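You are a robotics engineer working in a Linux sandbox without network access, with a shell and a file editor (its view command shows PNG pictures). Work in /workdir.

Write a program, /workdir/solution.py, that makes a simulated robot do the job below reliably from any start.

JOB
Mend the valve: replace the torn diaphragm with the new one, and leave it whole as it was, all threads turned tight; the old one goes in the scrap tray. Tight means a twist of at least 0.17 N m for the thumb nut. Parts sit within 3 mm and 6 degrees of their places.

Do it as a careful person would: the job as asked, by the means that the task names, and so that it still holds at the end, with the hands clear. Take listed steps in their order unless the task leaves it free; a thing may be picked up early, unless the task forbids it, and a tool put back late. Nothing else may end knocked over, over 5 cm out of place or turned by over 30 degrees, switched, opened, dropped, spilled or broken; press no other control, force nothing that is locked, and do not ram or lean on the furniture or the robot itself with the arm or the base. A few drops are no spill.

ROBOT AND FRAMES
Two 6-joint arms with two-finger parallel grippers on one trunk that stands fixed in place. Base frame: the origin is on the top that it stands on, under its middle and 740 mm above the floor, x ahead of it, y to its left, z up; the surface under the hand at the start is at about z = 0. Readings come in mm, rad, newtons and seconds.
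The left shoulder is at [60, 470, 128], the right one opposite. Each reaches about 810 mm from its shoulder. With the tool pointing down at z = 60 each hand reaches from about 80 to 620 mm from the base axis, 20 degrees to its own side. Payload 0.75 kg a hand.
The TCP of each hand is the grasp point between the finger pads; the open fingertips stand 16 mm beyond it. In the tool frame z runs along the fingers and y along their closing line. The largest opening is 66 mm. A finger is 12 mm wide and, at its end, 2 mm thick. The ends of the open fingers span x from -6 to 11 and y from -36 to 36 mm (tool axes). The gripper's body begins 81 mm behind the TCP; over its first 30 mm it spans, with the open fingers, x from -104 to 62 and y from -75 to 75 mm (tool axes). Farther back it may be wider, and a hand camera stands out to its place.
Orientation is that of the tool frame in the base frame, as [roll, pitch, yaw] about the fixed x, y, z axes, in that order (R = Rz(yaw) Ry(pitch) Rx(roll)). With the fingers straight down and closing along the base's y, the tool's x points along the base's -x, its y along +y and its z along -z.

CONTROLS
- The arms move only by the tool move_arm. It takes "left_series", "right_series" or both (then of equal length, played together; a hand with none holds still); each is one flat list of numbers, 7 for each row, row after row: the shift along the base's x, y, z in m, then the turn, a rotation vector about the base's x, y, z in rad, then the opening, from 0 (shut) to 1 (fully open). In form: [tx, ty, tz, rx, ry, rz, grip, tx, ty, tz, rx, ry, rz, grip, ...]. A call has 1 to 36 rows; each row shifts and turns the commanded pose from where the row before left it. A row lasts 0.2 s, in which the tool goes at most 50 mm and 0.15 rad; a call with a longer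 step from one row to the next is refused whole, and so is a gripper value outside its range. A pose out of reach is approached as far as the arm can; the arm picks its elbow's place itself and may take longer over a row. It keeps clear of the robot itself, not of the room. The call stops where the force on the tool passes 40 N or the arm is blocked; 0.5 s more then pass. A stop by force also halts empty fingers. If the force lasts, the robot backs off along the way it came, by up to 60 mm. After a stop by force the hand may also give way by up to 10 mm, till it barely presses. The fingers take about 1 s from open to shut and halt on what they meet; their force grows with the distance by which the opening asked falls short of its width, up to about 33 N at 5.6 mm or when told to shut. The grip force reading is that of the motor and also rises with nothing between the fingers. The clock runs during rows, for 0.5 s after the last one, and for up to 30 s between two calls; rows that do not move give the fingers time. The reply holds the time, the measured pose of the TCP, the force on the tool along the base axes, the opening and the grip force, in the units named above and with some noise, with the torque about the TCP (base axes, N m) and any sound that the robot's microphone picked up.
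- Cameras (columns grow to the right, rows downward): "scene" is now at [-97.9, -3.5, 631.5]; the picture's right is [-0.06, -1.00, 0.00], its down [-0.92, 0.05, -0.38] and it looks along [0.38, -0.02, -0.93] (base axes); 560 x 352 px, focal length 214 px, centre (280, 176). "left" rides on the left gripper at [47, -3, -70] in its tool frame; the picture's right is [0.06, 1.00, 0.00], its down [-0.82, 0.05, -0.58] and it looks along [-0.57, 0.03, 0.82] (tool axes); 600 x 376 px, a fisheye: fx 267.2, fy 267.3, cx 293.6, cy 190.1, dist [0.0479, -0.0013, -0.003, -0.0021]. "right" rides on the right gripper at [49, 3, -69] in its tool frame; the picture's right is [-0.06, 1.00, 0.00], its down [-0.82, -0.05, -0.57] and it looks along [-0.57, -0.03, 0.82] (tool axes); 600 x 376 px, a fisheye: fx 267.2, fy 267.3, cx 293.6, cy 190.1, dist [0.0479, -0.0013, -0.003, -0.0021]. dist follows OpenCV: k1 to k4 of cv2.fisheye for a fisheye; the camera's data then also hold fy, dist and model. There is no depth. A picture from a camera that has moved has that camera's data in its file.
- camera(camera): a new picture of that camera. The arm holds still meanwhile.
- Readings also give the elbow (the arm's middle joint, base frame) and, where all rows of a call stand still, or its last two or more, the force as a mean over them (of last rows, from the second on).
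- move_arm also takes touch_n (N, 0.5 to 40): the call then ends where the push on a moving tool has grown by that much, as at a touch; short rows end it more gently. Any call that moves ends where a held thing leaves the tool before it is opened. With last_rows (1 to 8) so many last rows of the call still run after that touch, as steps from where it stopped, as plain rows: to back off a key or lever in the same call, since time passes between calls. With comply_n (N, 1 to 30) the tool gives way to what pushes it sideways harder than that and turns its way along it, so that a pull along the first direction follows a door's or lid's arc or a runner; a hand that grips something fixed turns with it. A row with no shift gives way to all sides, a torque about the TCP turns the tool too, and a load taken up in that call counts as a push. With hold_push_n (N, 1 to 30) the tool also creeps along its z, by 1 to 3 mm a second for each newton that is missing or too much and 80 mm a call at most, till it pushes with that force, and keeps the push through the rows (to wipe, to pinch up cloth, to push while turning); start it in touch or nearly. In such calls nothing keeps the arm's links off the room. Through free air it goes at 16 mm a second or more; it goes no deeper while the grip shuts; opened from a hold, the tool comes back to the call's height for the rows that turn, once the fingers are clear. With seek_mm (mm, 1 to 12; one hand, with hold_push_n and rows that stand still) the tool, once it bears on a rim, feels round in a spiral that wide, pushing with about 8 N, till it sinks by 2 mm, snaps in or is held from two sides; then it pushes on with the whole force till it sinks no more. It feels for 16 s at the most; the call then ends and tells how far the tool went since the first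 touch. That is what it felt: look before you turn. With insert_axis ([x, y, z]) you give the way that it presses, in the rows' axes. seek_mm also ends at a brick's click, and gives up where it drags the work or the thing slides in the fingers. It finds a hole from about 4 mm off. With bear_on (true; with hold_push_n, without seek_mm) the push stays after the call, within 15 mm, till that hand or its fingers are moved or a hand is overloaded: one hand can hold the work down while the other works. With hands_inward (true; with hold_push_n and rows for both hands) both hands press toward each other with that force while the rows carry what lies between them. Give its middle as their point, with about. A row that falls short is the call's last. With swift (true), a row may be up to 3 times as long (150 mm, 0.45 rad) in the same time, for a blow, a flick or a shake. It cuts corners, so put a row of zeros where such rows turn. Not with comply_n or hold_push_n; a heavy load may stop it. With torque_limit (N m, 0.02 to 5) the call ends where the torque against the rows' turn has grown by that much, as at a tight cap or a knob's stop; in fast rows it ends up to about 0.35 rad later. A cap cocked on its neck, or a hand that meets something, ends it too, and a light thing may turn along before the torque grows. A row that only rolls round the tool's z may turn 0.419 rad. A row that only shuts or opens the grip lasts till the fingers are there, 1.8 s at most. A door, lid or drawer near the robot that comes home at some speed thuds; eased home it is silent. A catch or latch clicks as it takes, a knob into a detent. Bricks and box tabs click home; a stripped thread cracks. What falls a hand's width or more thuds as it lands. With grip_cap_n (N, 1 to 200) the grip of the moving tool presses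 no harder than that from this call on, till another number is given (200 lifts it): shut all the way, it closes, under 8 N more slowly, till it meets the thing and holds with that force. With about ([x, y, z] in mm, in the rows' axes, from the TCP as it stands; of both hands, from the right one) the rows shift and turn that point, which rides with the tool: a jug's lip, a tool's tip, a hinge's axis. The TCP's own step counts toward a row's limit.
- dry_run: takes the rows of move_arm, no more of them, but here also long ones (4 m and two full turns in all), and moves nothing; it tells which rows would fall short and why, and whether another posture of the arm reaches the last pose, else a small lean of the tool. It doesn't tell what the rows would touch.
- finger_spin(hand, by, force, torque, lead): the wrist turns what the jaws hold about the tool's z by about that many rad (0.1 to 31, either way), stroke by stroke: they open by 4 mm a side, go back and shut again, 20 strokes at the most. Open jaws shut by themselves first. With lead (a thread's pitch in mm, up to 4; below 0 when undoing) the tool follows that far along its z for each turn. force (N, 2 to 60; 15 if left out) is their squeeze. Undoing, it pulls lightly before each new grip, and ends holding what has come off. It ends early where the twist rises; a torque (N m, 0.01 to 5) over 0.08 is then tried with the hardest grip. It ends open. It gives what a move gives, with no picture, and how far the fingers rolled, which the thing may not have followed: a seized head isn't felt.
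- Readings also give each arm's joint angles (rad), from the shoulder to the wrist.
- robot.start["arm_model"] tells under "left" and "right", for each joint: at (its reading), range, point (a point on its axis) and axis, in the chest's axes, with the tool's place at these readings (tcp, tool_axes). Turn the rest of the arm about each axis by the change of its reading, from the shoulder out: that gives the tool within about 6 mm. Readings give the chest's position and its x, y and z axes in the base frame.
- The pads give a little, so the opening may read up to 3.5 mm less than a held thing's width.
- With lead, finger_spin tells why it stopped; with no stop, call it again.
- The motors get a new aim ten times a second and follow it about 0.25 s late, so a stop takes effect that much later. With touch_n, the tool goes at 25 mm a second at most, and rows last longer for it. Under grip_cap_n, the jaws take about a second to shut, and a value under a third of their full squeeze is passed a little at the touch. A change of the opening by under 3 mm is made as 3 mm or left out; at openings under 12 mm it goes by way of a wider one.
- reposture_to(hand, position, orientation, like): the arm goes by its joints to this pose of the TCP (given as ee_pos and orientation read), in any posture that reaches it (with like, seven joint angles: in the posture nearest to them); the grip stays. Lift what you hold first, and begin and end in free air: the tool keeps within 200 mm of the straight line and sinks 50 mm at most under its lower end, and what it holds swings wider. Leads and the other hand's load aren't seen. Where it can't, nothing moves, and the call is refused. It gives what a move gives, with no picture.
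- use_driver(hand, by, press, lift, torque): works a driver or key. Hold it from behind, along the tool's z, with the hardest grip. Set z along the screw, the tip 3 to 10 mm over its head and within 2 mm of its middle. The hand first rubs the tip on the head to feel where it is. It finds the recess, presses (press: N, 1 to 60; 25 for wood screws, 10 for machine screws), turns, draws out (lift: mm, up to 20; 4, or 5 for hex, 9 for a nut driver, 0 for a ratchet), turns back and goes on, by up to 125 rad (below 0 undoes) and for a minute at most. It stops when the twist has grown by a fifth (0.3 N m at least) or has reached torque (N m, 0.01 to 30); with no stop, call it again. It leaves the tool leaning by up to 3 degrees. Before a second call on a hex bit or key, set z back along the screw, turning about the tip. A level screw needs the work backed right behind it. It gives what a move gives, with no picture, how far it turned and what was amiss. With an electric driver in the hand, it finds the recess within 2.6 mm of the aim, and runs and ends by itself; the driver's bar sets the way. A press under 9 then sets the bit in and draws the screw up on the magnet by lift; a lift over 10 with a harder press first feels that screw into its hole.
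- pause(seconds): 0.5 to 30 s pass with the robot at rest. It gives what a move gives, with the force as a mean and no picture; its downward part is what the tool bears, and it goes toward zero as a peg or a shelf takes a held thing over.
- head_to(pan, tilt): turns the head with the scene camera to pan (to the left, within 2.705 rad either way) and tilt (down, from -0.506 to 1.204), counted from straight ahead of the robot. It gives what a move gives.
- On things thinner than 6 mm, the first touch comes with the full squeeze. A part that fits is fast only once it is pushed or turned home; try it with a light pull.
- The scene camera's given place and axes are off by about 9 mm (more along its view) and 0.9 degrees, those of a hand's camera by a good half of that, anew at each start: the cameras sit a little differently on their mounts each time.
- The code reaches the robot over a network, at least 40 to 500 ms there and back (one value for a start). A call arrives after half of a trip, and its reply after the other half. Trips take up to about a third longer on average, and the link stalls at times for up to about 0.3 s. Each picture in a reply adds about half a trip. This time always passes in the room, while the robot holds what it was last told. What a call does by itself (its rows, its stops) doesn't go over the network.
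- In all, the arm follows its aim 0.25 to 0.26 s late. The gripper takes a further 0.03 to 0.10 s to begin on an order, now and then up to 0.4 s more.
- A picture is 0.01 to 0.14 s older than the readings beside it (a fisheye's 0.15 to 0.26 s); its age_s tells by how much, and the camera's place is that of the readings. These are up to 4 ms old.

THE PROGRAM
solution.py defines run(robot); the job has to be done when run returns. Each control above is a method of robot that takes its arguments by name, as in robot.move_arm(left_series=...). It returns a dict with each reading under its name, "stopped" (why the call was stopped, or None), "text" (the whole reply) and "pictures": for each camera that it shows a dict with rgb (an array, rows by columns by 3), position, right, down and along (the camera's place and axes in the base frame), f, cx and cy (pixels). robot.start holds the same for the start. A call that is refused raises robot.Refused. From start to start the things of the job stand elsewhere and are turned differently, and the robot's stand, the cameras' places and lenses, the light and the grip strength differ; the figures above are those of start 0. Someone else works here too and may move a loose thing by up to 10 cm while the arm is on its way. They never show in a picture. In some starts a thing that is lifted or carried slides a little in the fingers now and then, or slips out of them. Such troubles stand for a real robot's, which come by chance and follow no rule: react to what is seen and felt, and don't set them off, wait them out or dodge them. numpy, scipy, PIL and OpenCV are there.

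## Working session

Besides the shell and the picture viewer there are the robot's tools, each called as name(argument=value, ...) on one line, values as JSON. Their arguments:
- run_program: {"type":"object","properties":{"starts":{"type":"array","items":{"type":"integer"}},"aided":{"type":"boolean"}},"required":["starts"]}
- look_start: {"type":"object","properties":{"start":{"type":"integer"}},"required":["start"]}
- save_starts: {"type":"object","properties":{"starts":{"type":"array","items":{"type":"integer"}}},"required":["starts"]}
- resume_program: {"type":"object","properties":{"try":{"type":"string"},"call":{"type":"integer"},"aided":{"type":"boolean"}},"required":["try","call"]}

Start 0 reads:
t: 0.0
left_ee_pos: [352.8, 303.6, 292.0]
left_orientation: [3.137, -0.012, 3.14]
left_wrist_force: [-0.2, -0.7, -0.6]
left_wrist_torque: [0.01, 0.03, -0.03]
left_width: 66.0
left_grasp_force: 0.0
left_joint angles: [0.517, -0.045, 0.0, 1.41, 0.002, 1.789, 0.513]
left_elbow: [100.0, 447.1, 430.0]
right_ee_pos: [300.7, -470.3, 324.7]
right_orientation: [-3.138, -0.012, -3.138]
right_wrist_force: [0.5, -0.5, 0.0]
right_wrist_torque: [-0.03, -0.05, 0.02]
right_width: 66.0
right_grasp_force: 0.0
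right_joint angles: [0.002, -0.333, 0.0, 1.588, -0.003, 1.901, -0.003]
right_elbow: [18.1, -469.9, 431.1]
chest position: [-0.1, -0.0, 128.0]
chest axes: [[1.0, 0.0, 0.0], [0.0, 1.0, 0.0], [0.0, 0.0, 1.0]]
head pan, tilt: [-0.056, 1.182]
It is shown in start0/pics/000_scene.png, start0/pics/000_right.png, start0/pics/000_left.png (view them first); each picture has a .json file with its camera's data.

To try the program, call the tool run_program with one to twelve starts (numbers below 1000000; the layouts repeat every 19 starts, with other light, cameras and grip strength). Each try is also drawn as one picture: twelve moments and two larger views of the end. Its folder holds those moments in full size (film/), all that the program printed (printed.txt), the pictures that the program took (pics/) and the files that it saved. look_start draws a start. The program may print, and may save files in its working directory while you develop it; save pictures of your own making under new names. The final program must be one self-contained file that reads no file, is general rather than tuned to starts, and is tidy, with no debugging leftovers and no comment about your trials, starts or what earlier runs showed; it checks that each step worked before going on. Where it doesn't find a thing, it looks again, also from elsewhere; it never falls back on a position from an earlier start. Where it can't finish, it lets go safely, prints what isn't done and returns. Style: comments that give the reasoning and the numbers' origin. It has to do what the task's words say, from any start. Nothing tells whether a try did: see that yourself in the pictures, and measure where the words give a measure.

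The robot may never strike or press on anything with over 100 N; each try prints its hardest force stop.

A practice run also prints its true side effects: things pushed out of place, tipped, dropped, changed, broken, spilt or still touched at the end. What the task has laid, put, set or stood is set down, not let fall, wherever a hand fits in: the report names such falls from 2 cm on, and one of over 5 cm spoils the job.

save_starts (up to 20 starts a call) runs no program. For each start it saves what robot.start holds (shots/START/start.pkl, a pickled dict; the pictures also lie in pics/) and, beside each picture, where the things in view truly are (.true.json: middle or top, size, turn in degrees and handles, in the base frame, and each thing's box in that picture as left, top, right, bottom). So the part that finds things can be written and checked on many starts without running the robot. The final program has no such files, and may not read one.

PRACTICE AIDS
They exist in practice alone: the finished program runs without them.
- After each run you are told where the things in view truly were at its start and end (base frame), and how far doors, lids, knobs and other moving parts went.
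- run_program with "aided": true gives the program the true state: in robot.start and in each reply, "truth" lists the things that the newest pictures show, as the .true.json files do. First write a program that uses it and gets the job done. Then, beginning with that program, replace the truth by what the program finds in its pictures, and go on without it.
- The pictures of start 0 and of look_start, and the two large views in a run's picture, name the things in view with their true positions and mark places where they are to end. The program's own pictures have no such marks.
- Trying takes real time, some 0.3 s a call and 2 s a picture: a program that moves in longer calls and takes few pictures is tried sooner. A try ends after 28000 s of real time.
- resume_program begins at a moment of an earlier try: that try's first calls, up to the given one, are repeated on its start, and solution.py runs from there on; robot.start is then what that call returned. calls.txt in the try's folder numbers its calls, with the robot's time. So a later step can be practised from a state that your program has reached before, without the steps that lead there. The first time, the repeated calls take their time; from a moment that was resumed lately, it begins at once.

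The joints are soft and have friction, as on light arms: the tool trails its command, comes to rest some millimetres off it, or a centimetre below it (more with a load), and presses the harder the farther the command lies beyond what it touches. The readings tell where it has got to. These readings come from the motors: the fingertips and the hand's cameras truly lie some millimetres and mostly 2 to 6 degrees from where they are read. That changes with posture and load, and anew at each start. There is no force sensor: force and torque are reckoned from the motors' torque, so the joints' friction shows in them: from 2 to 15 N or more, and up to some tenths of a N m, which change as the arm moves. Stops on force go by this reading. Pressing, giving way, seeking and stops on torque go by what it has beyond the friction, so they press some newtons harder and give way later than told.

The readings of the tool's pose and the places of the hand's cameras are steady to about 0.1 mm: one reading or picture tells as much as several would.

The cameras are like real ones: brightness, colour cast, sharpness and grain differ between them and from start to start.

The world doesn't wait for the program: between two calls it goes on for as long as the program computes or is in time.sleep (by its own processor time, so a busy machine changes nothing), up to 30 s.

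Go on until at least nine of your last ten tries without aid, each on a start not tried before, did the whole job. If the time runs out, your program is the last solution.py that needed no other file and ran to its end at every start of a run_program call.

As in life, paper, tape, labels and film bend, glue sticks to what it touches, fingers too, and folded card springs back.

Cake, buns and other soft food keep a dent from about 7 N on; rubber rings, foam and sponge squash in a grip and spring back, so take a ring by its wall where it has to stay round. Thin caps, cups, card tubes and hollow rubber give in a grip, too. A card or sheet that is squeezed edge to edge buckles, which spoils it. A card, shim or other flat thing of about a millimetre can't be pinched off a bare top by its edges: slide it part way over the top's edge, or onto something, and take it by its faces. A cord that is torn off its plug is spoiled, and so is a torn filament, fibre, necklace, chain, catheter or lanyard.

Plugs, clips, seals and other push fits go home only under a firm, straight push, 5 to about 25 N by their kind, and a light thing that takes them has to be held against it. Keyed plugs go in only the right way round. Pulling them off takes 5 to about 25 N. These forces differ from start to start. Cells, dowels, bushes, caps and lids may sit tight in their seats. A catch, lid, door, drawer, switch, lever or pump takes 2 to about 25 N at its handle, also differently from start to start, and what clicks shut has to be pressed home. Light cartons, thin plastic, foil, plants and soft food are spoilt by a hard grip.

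```bash
cd /workdir; ls -laR . | head -50; cat start0/pics/*.json; nproc; free -g
```

```text
.:
total 16
drwxr-xr-x  4 agent agent 4096 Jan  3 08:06 .
drwxr-xr-x 22 root  root  4096 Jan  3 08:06 ..
drwxr-xr-x  2 agent agent 4096 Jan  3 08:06 pics
drwxr-xr-x  3 agent agent 4096 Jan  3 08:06 start0

./pics:
total 8
drwxr-xr-x 2 agent agent 4096 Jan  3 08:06 .
drwxr-xr-x 4 agent agent 4096 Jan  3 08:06 ..

./start0:
total 12
drwxr-xr-x 3 agent agent 4096 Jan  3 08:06 .
drwxr-xr-x 4 agent agent 4096 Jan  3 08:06 ..
drwxr-xr-x 2 agent agent 4096 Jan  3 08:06 pics

./start0/pics:
total 900
drwxr-xr-x 2 agent agent   4096 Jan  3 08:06 .
drwxr-xr-x 3 agent agent   4096 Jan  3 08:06 ..
-rw-r--r-- 1 agent agent    272 Jan  1  1970 000_left.json
-rw-r--r-- 1 agent agent 344329 Jan  1  1970 000_left.png
-rw-r--r-- 1 agent agent    273 Jan  1  1970 000_right.json
-rw-r--r-- 1 agent agent 288187 Jan  1  1970 000_right.png
-rw-r--r-- 1 agent agent    192 Jan  1  1970 000_scene.json
-rw-r--r-- 1 agent agent 260313 Jan  1  1970 000_scene.png
{"position": [305.8, 300.7, 362.6], "right": [-0.0568, 0.9983, 0.0073], "down": [0.8234, 0.0427, 0.5659], "along": [0.5647, 0.0381, -0.8245], "f": 267.2, "cx": 293.6, "cy": 190.1, "fy": 267.3, "dist": [0.0479, -0.0013, -0.003, -0.0021], "model": "fisheye", "age_s": 0.187}{"position": [251.9, -466.9, 393.1], "right": [0.057, 0.9984, -0.003], "down": [0.8241, -0.0453, 0.5646], "along": [0.5636, -0.0345, -0.8254], "f": 267.2, "cx": 293.6, "cy": 190.1, "fy": 267.3, "dist": [0.0479, -0.0013, -0.003, -0.0021], "model": "fisheye", "age_s": 0.231}{"position": [-97.9, -3.5, 631.5], "right": [-0.0555, -0.9985, 0.0], "down": [-0.9236, 0.0513, -0.38], "along": [0.3794, -0.0211, -0.925], "f": 214.2, "cx": 280.0, "cy": 176.0, "age_s": 0.098}2
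               total        used        free      shared  buff/cache   available
Mem:               3           0           3           0           0           3
Swap:              0           0           0
```

View /workdir/start0/pics/000_scene.png

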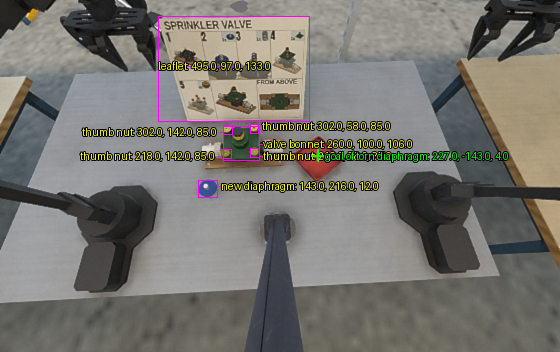

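View /workdir/start0/pics/000_right.png

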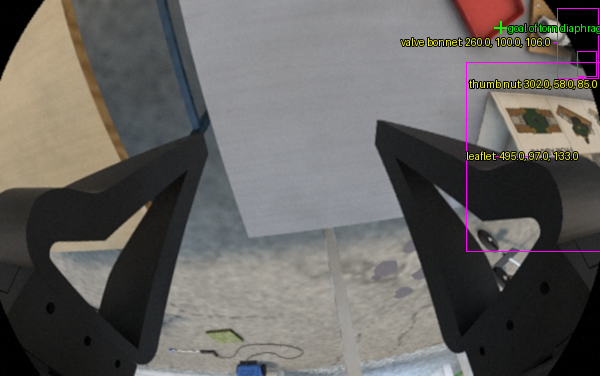

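View /workdir/start0/pics/000_left.png

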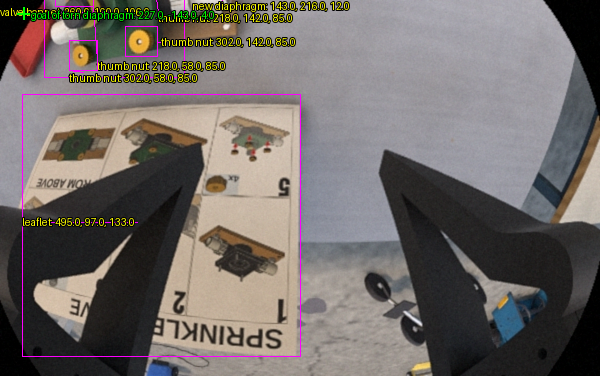

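save_starts(starts=[0,1,2,3,4,5,6,7,8,9,10,11,12,13,14,15,16,17,18])

```text
shots/0: start.pkl, pics/000_scene.true.json, pics/000_right.true.json, pics/000_left.true.json
shots/1: start.pkl, pics/000_scene.true.json, pics/000_right.true.json, pics/000_left.true.json
shots/2: start.pkl, pics/000_scene.true.json, pics/000_right.true.json, pics/000_left.true.json
shots/3: start.pkl, pics/000_scene.true.json, pics/000_right.true.json, pics/000_left.true.json
shots/4: start.pkl, pics/000_scene.true.json, pics/000_right.true.json, pics/000_left.true.json
shots/5: start.pkl, pics/000_scene.true.json, pics/000_right.true.json, pics/000_left.true.json
shots/6: start.pkl, pics/000_scene.true.json, pics/000_right.true.json, pics/000_left.true.json
shots/7: start.pkl, pics/000_scene.true.json, pics/000_right.true.json, pics/000_left.true.json
shots/8: start.pkl, pics/000_scene.true.json, pics/000_right.true.json, pics/000_left.true.json
shots/9: start.pkl, pics/000_scene.true.json, pics/000_right.true.json, pics/000_left.true.json
shots/10: start.pkl, pics/000_scene.true.json, pics/000_right.true.json, pics/000_left.true.json
shots/11: start.pkl, pics/000_scene.true.json, pics/000_right.true.json, pics/000_left.true.json
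shots/12: start.pkl, pics/000_scene.true.json, pics/000_right.true.json, pics/000_left.true.json
shots/13: start.pkl, pics/000_scene.true.json, pics/000_right.true.json, pics/000_left.true.json
shots/14: start.pkl, pics/000_scene.true.json, pics/000_right.true.json, pics/000_left.true.json
shots/15: start.pkl, pics/000_scene.true.json, pics/000_right.true.json, pics/000_left.true.json
shots/16: start.pkl, pics/000_scene.true.json, pics/000_right.true.json, pics/000_left.true.json
shots/17: start.pkl, pics/000_scene.true.json, pics/000_right.true.json, pics/000_left.true.json
shots/18: start.pkl, pics/000_scene.true.json, pics/000_right.true.json, pics/000_left.true.json
```

```bash
cd /workdir; ls shots/0/pics; cat shots/0/pics/000_scene.true.json; echo; python3 -c "
import pickle
d=pickle.load(open('shots/0/start.pkl','rb'))
for k,v in d.items():
    if k=='pictures':
        for c,p in v.items(): print(c,{a:(b if a!='rgb' else b.shape) for a,b in p.items()})
    else: print(k,':',v)
"; python3 -V; pip list 2>/dev/null; which gcc g++ cc
```

```text
000_left.json
000_left.png
000_left.true.json
000_right.json
000_right.png
000_right.true.json
000_scene.json
000_scene.png
000_scene.true.json
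{"time_s": 0.0, "things": [{"name": "new diaphragm", "centre": [143.0, 216.0, 12.0], "size": [58.0, 58.0, 24.0], "yaw": 10.0, "tilt": 0, "foot_top_z": [0.0, 24.0], "box": [198, 180, 217, 197]}, {"name": "valve bonnet", "centre": [260.0, 100.0, 106.0], "size": [108.0, 108.0, 72.0], "yaw": -90.0, "tilt": 0, "foot_top_z": [70.0, 142.0], "box": [223, 126, 259, 160]}, {"name": "thumb nut", "centre": [218.0, 142.0, 85.0], "size": [25.0, 25.0, 15.0], "yaw": -90.0, "tilt": 0, "foot_top_z": [78.0, 93.0], "box": [221, 149, 231, 158]}, {"name": "thumb nut", "centre": [302.0, 142.0, 85.0], "size": [25.0, 25.0, 15.0], "yaw": -90.0, "tilt": 0, "foot_top_z": [78.0, 93.0], "box": [223, 125, 232, 134]}, {"name": "thumb nut", "centre": [218.0, 58.0, 85.0], "size": [25.0, 25.0, 15.0], "yaw": -90.0, "tilt": 0, "foot_top_z": [78.0, 93.0], "box": [250, 148, 259, 157]}, {"name": "thumb nut", "centre": [302.0, 58.0, 85.0], "size": [25.0, 25.0, 15.0], "yaw": -90.0, "tilt": 0, "foot_top_z": [78.0, 93.0], "box": [250, 124, 258, 133]}, {"name": "scrap tray", "top": [227.0, -143.0, 4.0], "size": [104.0, 104.0], "yaw": -54.0}, {"name": "leaflet", "centre": [495.0, 97.0, 133.0], "size": [420.0, 193.0, 265.0], "yaw": -92.0, "tilt": 0, "foot_top_z": [0.0, 265.0], "box": [158, 16, 309, 121]}]}
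stopped : None
text : t: 0.0
left_ee_pos: [352.8, 303.6, 292.0]
left_orientation: [3.137, -0.012, 3.14]
left_wrist_force: [-0.2, -0.7, -0.6]
left_wrist_torque: [0.01, 0.03, -0.03]
left_width: 66.0
left_grasp_force: 0.0
left_joint angles: [0.517, -0.045, 0.0, 1.41, 0.002, 1.789, 0.513]
left_elbow: [100.0, 447.1, 430.0]
right_ee_pos: [300.7, -470.3, 324.7]
right_orientation: [-3.138, -0.012, -3.138]
right_wrist_force: [0.5, -0.5, 0.0]
right_wrist_torque: [-0.03, -0.05, 0.02]
right_width: 66.0
right_grasp_force: 0.0
right_joint angles: [0.002, -0.333, 0.0, 1.588, -0.003, 1.901, -0.003]
right_elbow: [18.1, -469.9, 431.1]
chest position: [-0.1, -0.0, 128.0]
chest axes: [[1.0, 0.0, 0.0], [0.0, 1.0, 0.0], [0.0, 0.0, 1.0]]
head pan, tilt: [-0.056, 1.182]
t : 0.0
left_ee_pos : [352.8, 303.6, 292.0]
left_orientation : [3.137, -0.012, 3.14]
left_wrist_force : [-0.2, -0.7, -0.6]
left_wrist_torque : [0.01, 0.03, -0.03]
left_width : 66.0
left_grasp_force : 0.0
left_joint angles : [0.517, -0.045, 0.0, 1.41, 0.002, 1.789, 0.513]
left_elbow : [100.0, 447.1, 430.0]
right_ee_pos : [300.7, -470.3, 324.7]
right_orientation : [-3.138, -0.012, -3.138]
right_wrist_force : [0.5, -0.5, 0.0]
right_wrist_torque : [-0.03, -0.05, 0.02]
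right_width : 66.0
right_grasp_force : 0.0
right_joint angles : [0.002, -0.333, 0.0, 1.588, -0.003, 1.901, -0.003]
right_elbow : [18.1, -469.9, 431.1]
chest position : [-0.1, -0.0, 128.0]
chest axes : [[1.0, 0.0, 0.0], [0.0, 1.0, 0.0], [0.0, 0.0, 1.0]]
head pan, tilt : [-0.056, 1.182]
scene {'position': array([-97.9,  -3.5, 631.5]), 'right': array([-0.0555, -0.9985,  0.    ]), 'down': array([-0.9236,  0.0513, -0.38  ]), 'along': array([ 0.3794, -0.0211, -0.925 ]), 'f': 214.2, 'cx': 280.0, 'cy': 176.0, 'age_s': 0.098, 'rgb': (352, 560, 3)}
right {'position': array([ 251.9, -466.9,  393.1]), 'right': array([ 0.057 ,  0.9984, -0.003 ]), 'down': array([ 0.8241, -0.0453,  0.5646]), 'along': array([ 0.5636, -0.0345, -0.8254]), 'f': 267.2, 'cx': 293.6, 'cy': 190.1, 'fy': 267.3, 'dist': array([ 0.0479, -0.0013, -0.003 , -0.0021]), 'model': 'fisheye', 'age_s': 0.231, 'rgb': (376, 600, 3)}
left {'position': array([305.8, 300.7, 362.6]), 'right': array([-0.0568,  0.9983,  0.0073]), 'down': array([0.8234, 0.0427, 0.5659]), 'along': array([ 0.5647,  0.0381, -0.8245]), 'f': 267.2, 'cx': 293.6, 'cy': 190.1, 'fy': 267.3, 'dist': array([ 0.0479, -0.0013, -0.003 , -0.0021]), 'model': 'fisheye', 'age_s': 0.187, 'rgb': (376, 600, 3)}
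arm_model : {'left': {'at': [0.51627, -0.04573, 0.00017, 1.4111, 0.00105, 1.78984, 0.5133], 'range': [[-3.05433, 3.05433], [-1.81514, 1.22173], [0.0, 0.0], [0.03491, 3.10669], [-3.05433, 3.05433], [-1.8326, 2.19911], [-3.05433, 3.05433]], 'point': [[60.0, 470.0, -48.0], [60.0, 470.0, 0.0], [60.0, 470.0, 0.0], [99.8, 447.4, 302.4], [270.1, 350.7, 343.2], [355.2, 302.4, 363.6], [354.0, 303.0, 258.9]], 'axis': [[0.0, 0.0, -1.0], [0.4936, 0.8697, 0.0], [0.0, 0.0, 0.0], [0.4936, 0.8697, 0.0], [-0.8514, 0.4833, -0.204], [0.4938, 0.8696, -0.001], [0.0122, -0.0059, 0.9999]], 'slides': [False, False, False, False, False, False, False], 'tcp': [352.9, 303.6, 163.9], 'tool_axes': [[-0.9999, 0.0023, 0.0114], [0.0024, 1.0, 0.0058], [-0.0114, 0.0059, -0.9999]]}, 'right': {'at': [0.00157, -0.33371, 0.0, 1.58808, -0.00297, 1.90049, -0.00349], 'range': [[-3.05433, 3.05433], [-1.81514, 1.22173], [0.0, 0.0], [0.03491, 3.10669], [-3.05433, 3.05433], [-1.8326, 2.19911], [-3.05433, 3.05433]], 'point': [[60.0, -470.0, -48.0], [60.0, -470.0, 0.0], [60.0, -470.0, 0.0], [18.0, -470.1, 303.0], [208.1, -469.8, 365.2], [303.1, -469.6, 396.3], [301.7, -469.9, 291.6]], 'axis': [[0.0, 0.0, 1.0], [-0.0016, 1.0, 0.0], [0.0, 0.0, 0.0], [-0.0016, 1.0, 0.0], [0.9504, 0.0016, 0.311], [-0.0007, 1.0, -0.0027], [-0.0135, -0.0028, -0.9999]], 'slides': [False, False, False, False, False, False, False], 'tcp': [300.5, -470.2, 196.6], 'tool_axes': [[-0.9999, -0.0035, 0.0127], [-0.0035, 1.0, -0.0027], [-0.0127, -0.0028, -0.9999]]}}
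Python 3.13.15which: no gcc in (/usr/local/sbin:/usr/local/bin:/usr/sbin:/usr/bin:/sbin:/bin)
which: no g++ in (/usr/local/sbin:/usr/local/bin:/usr/sbin:/usr/bin:/sbin:/bin)
which: no cc in (/usr/local/sbin:/usr/local/bin:/usr/sbin:/usr/bin:/sbin:/bin)
```

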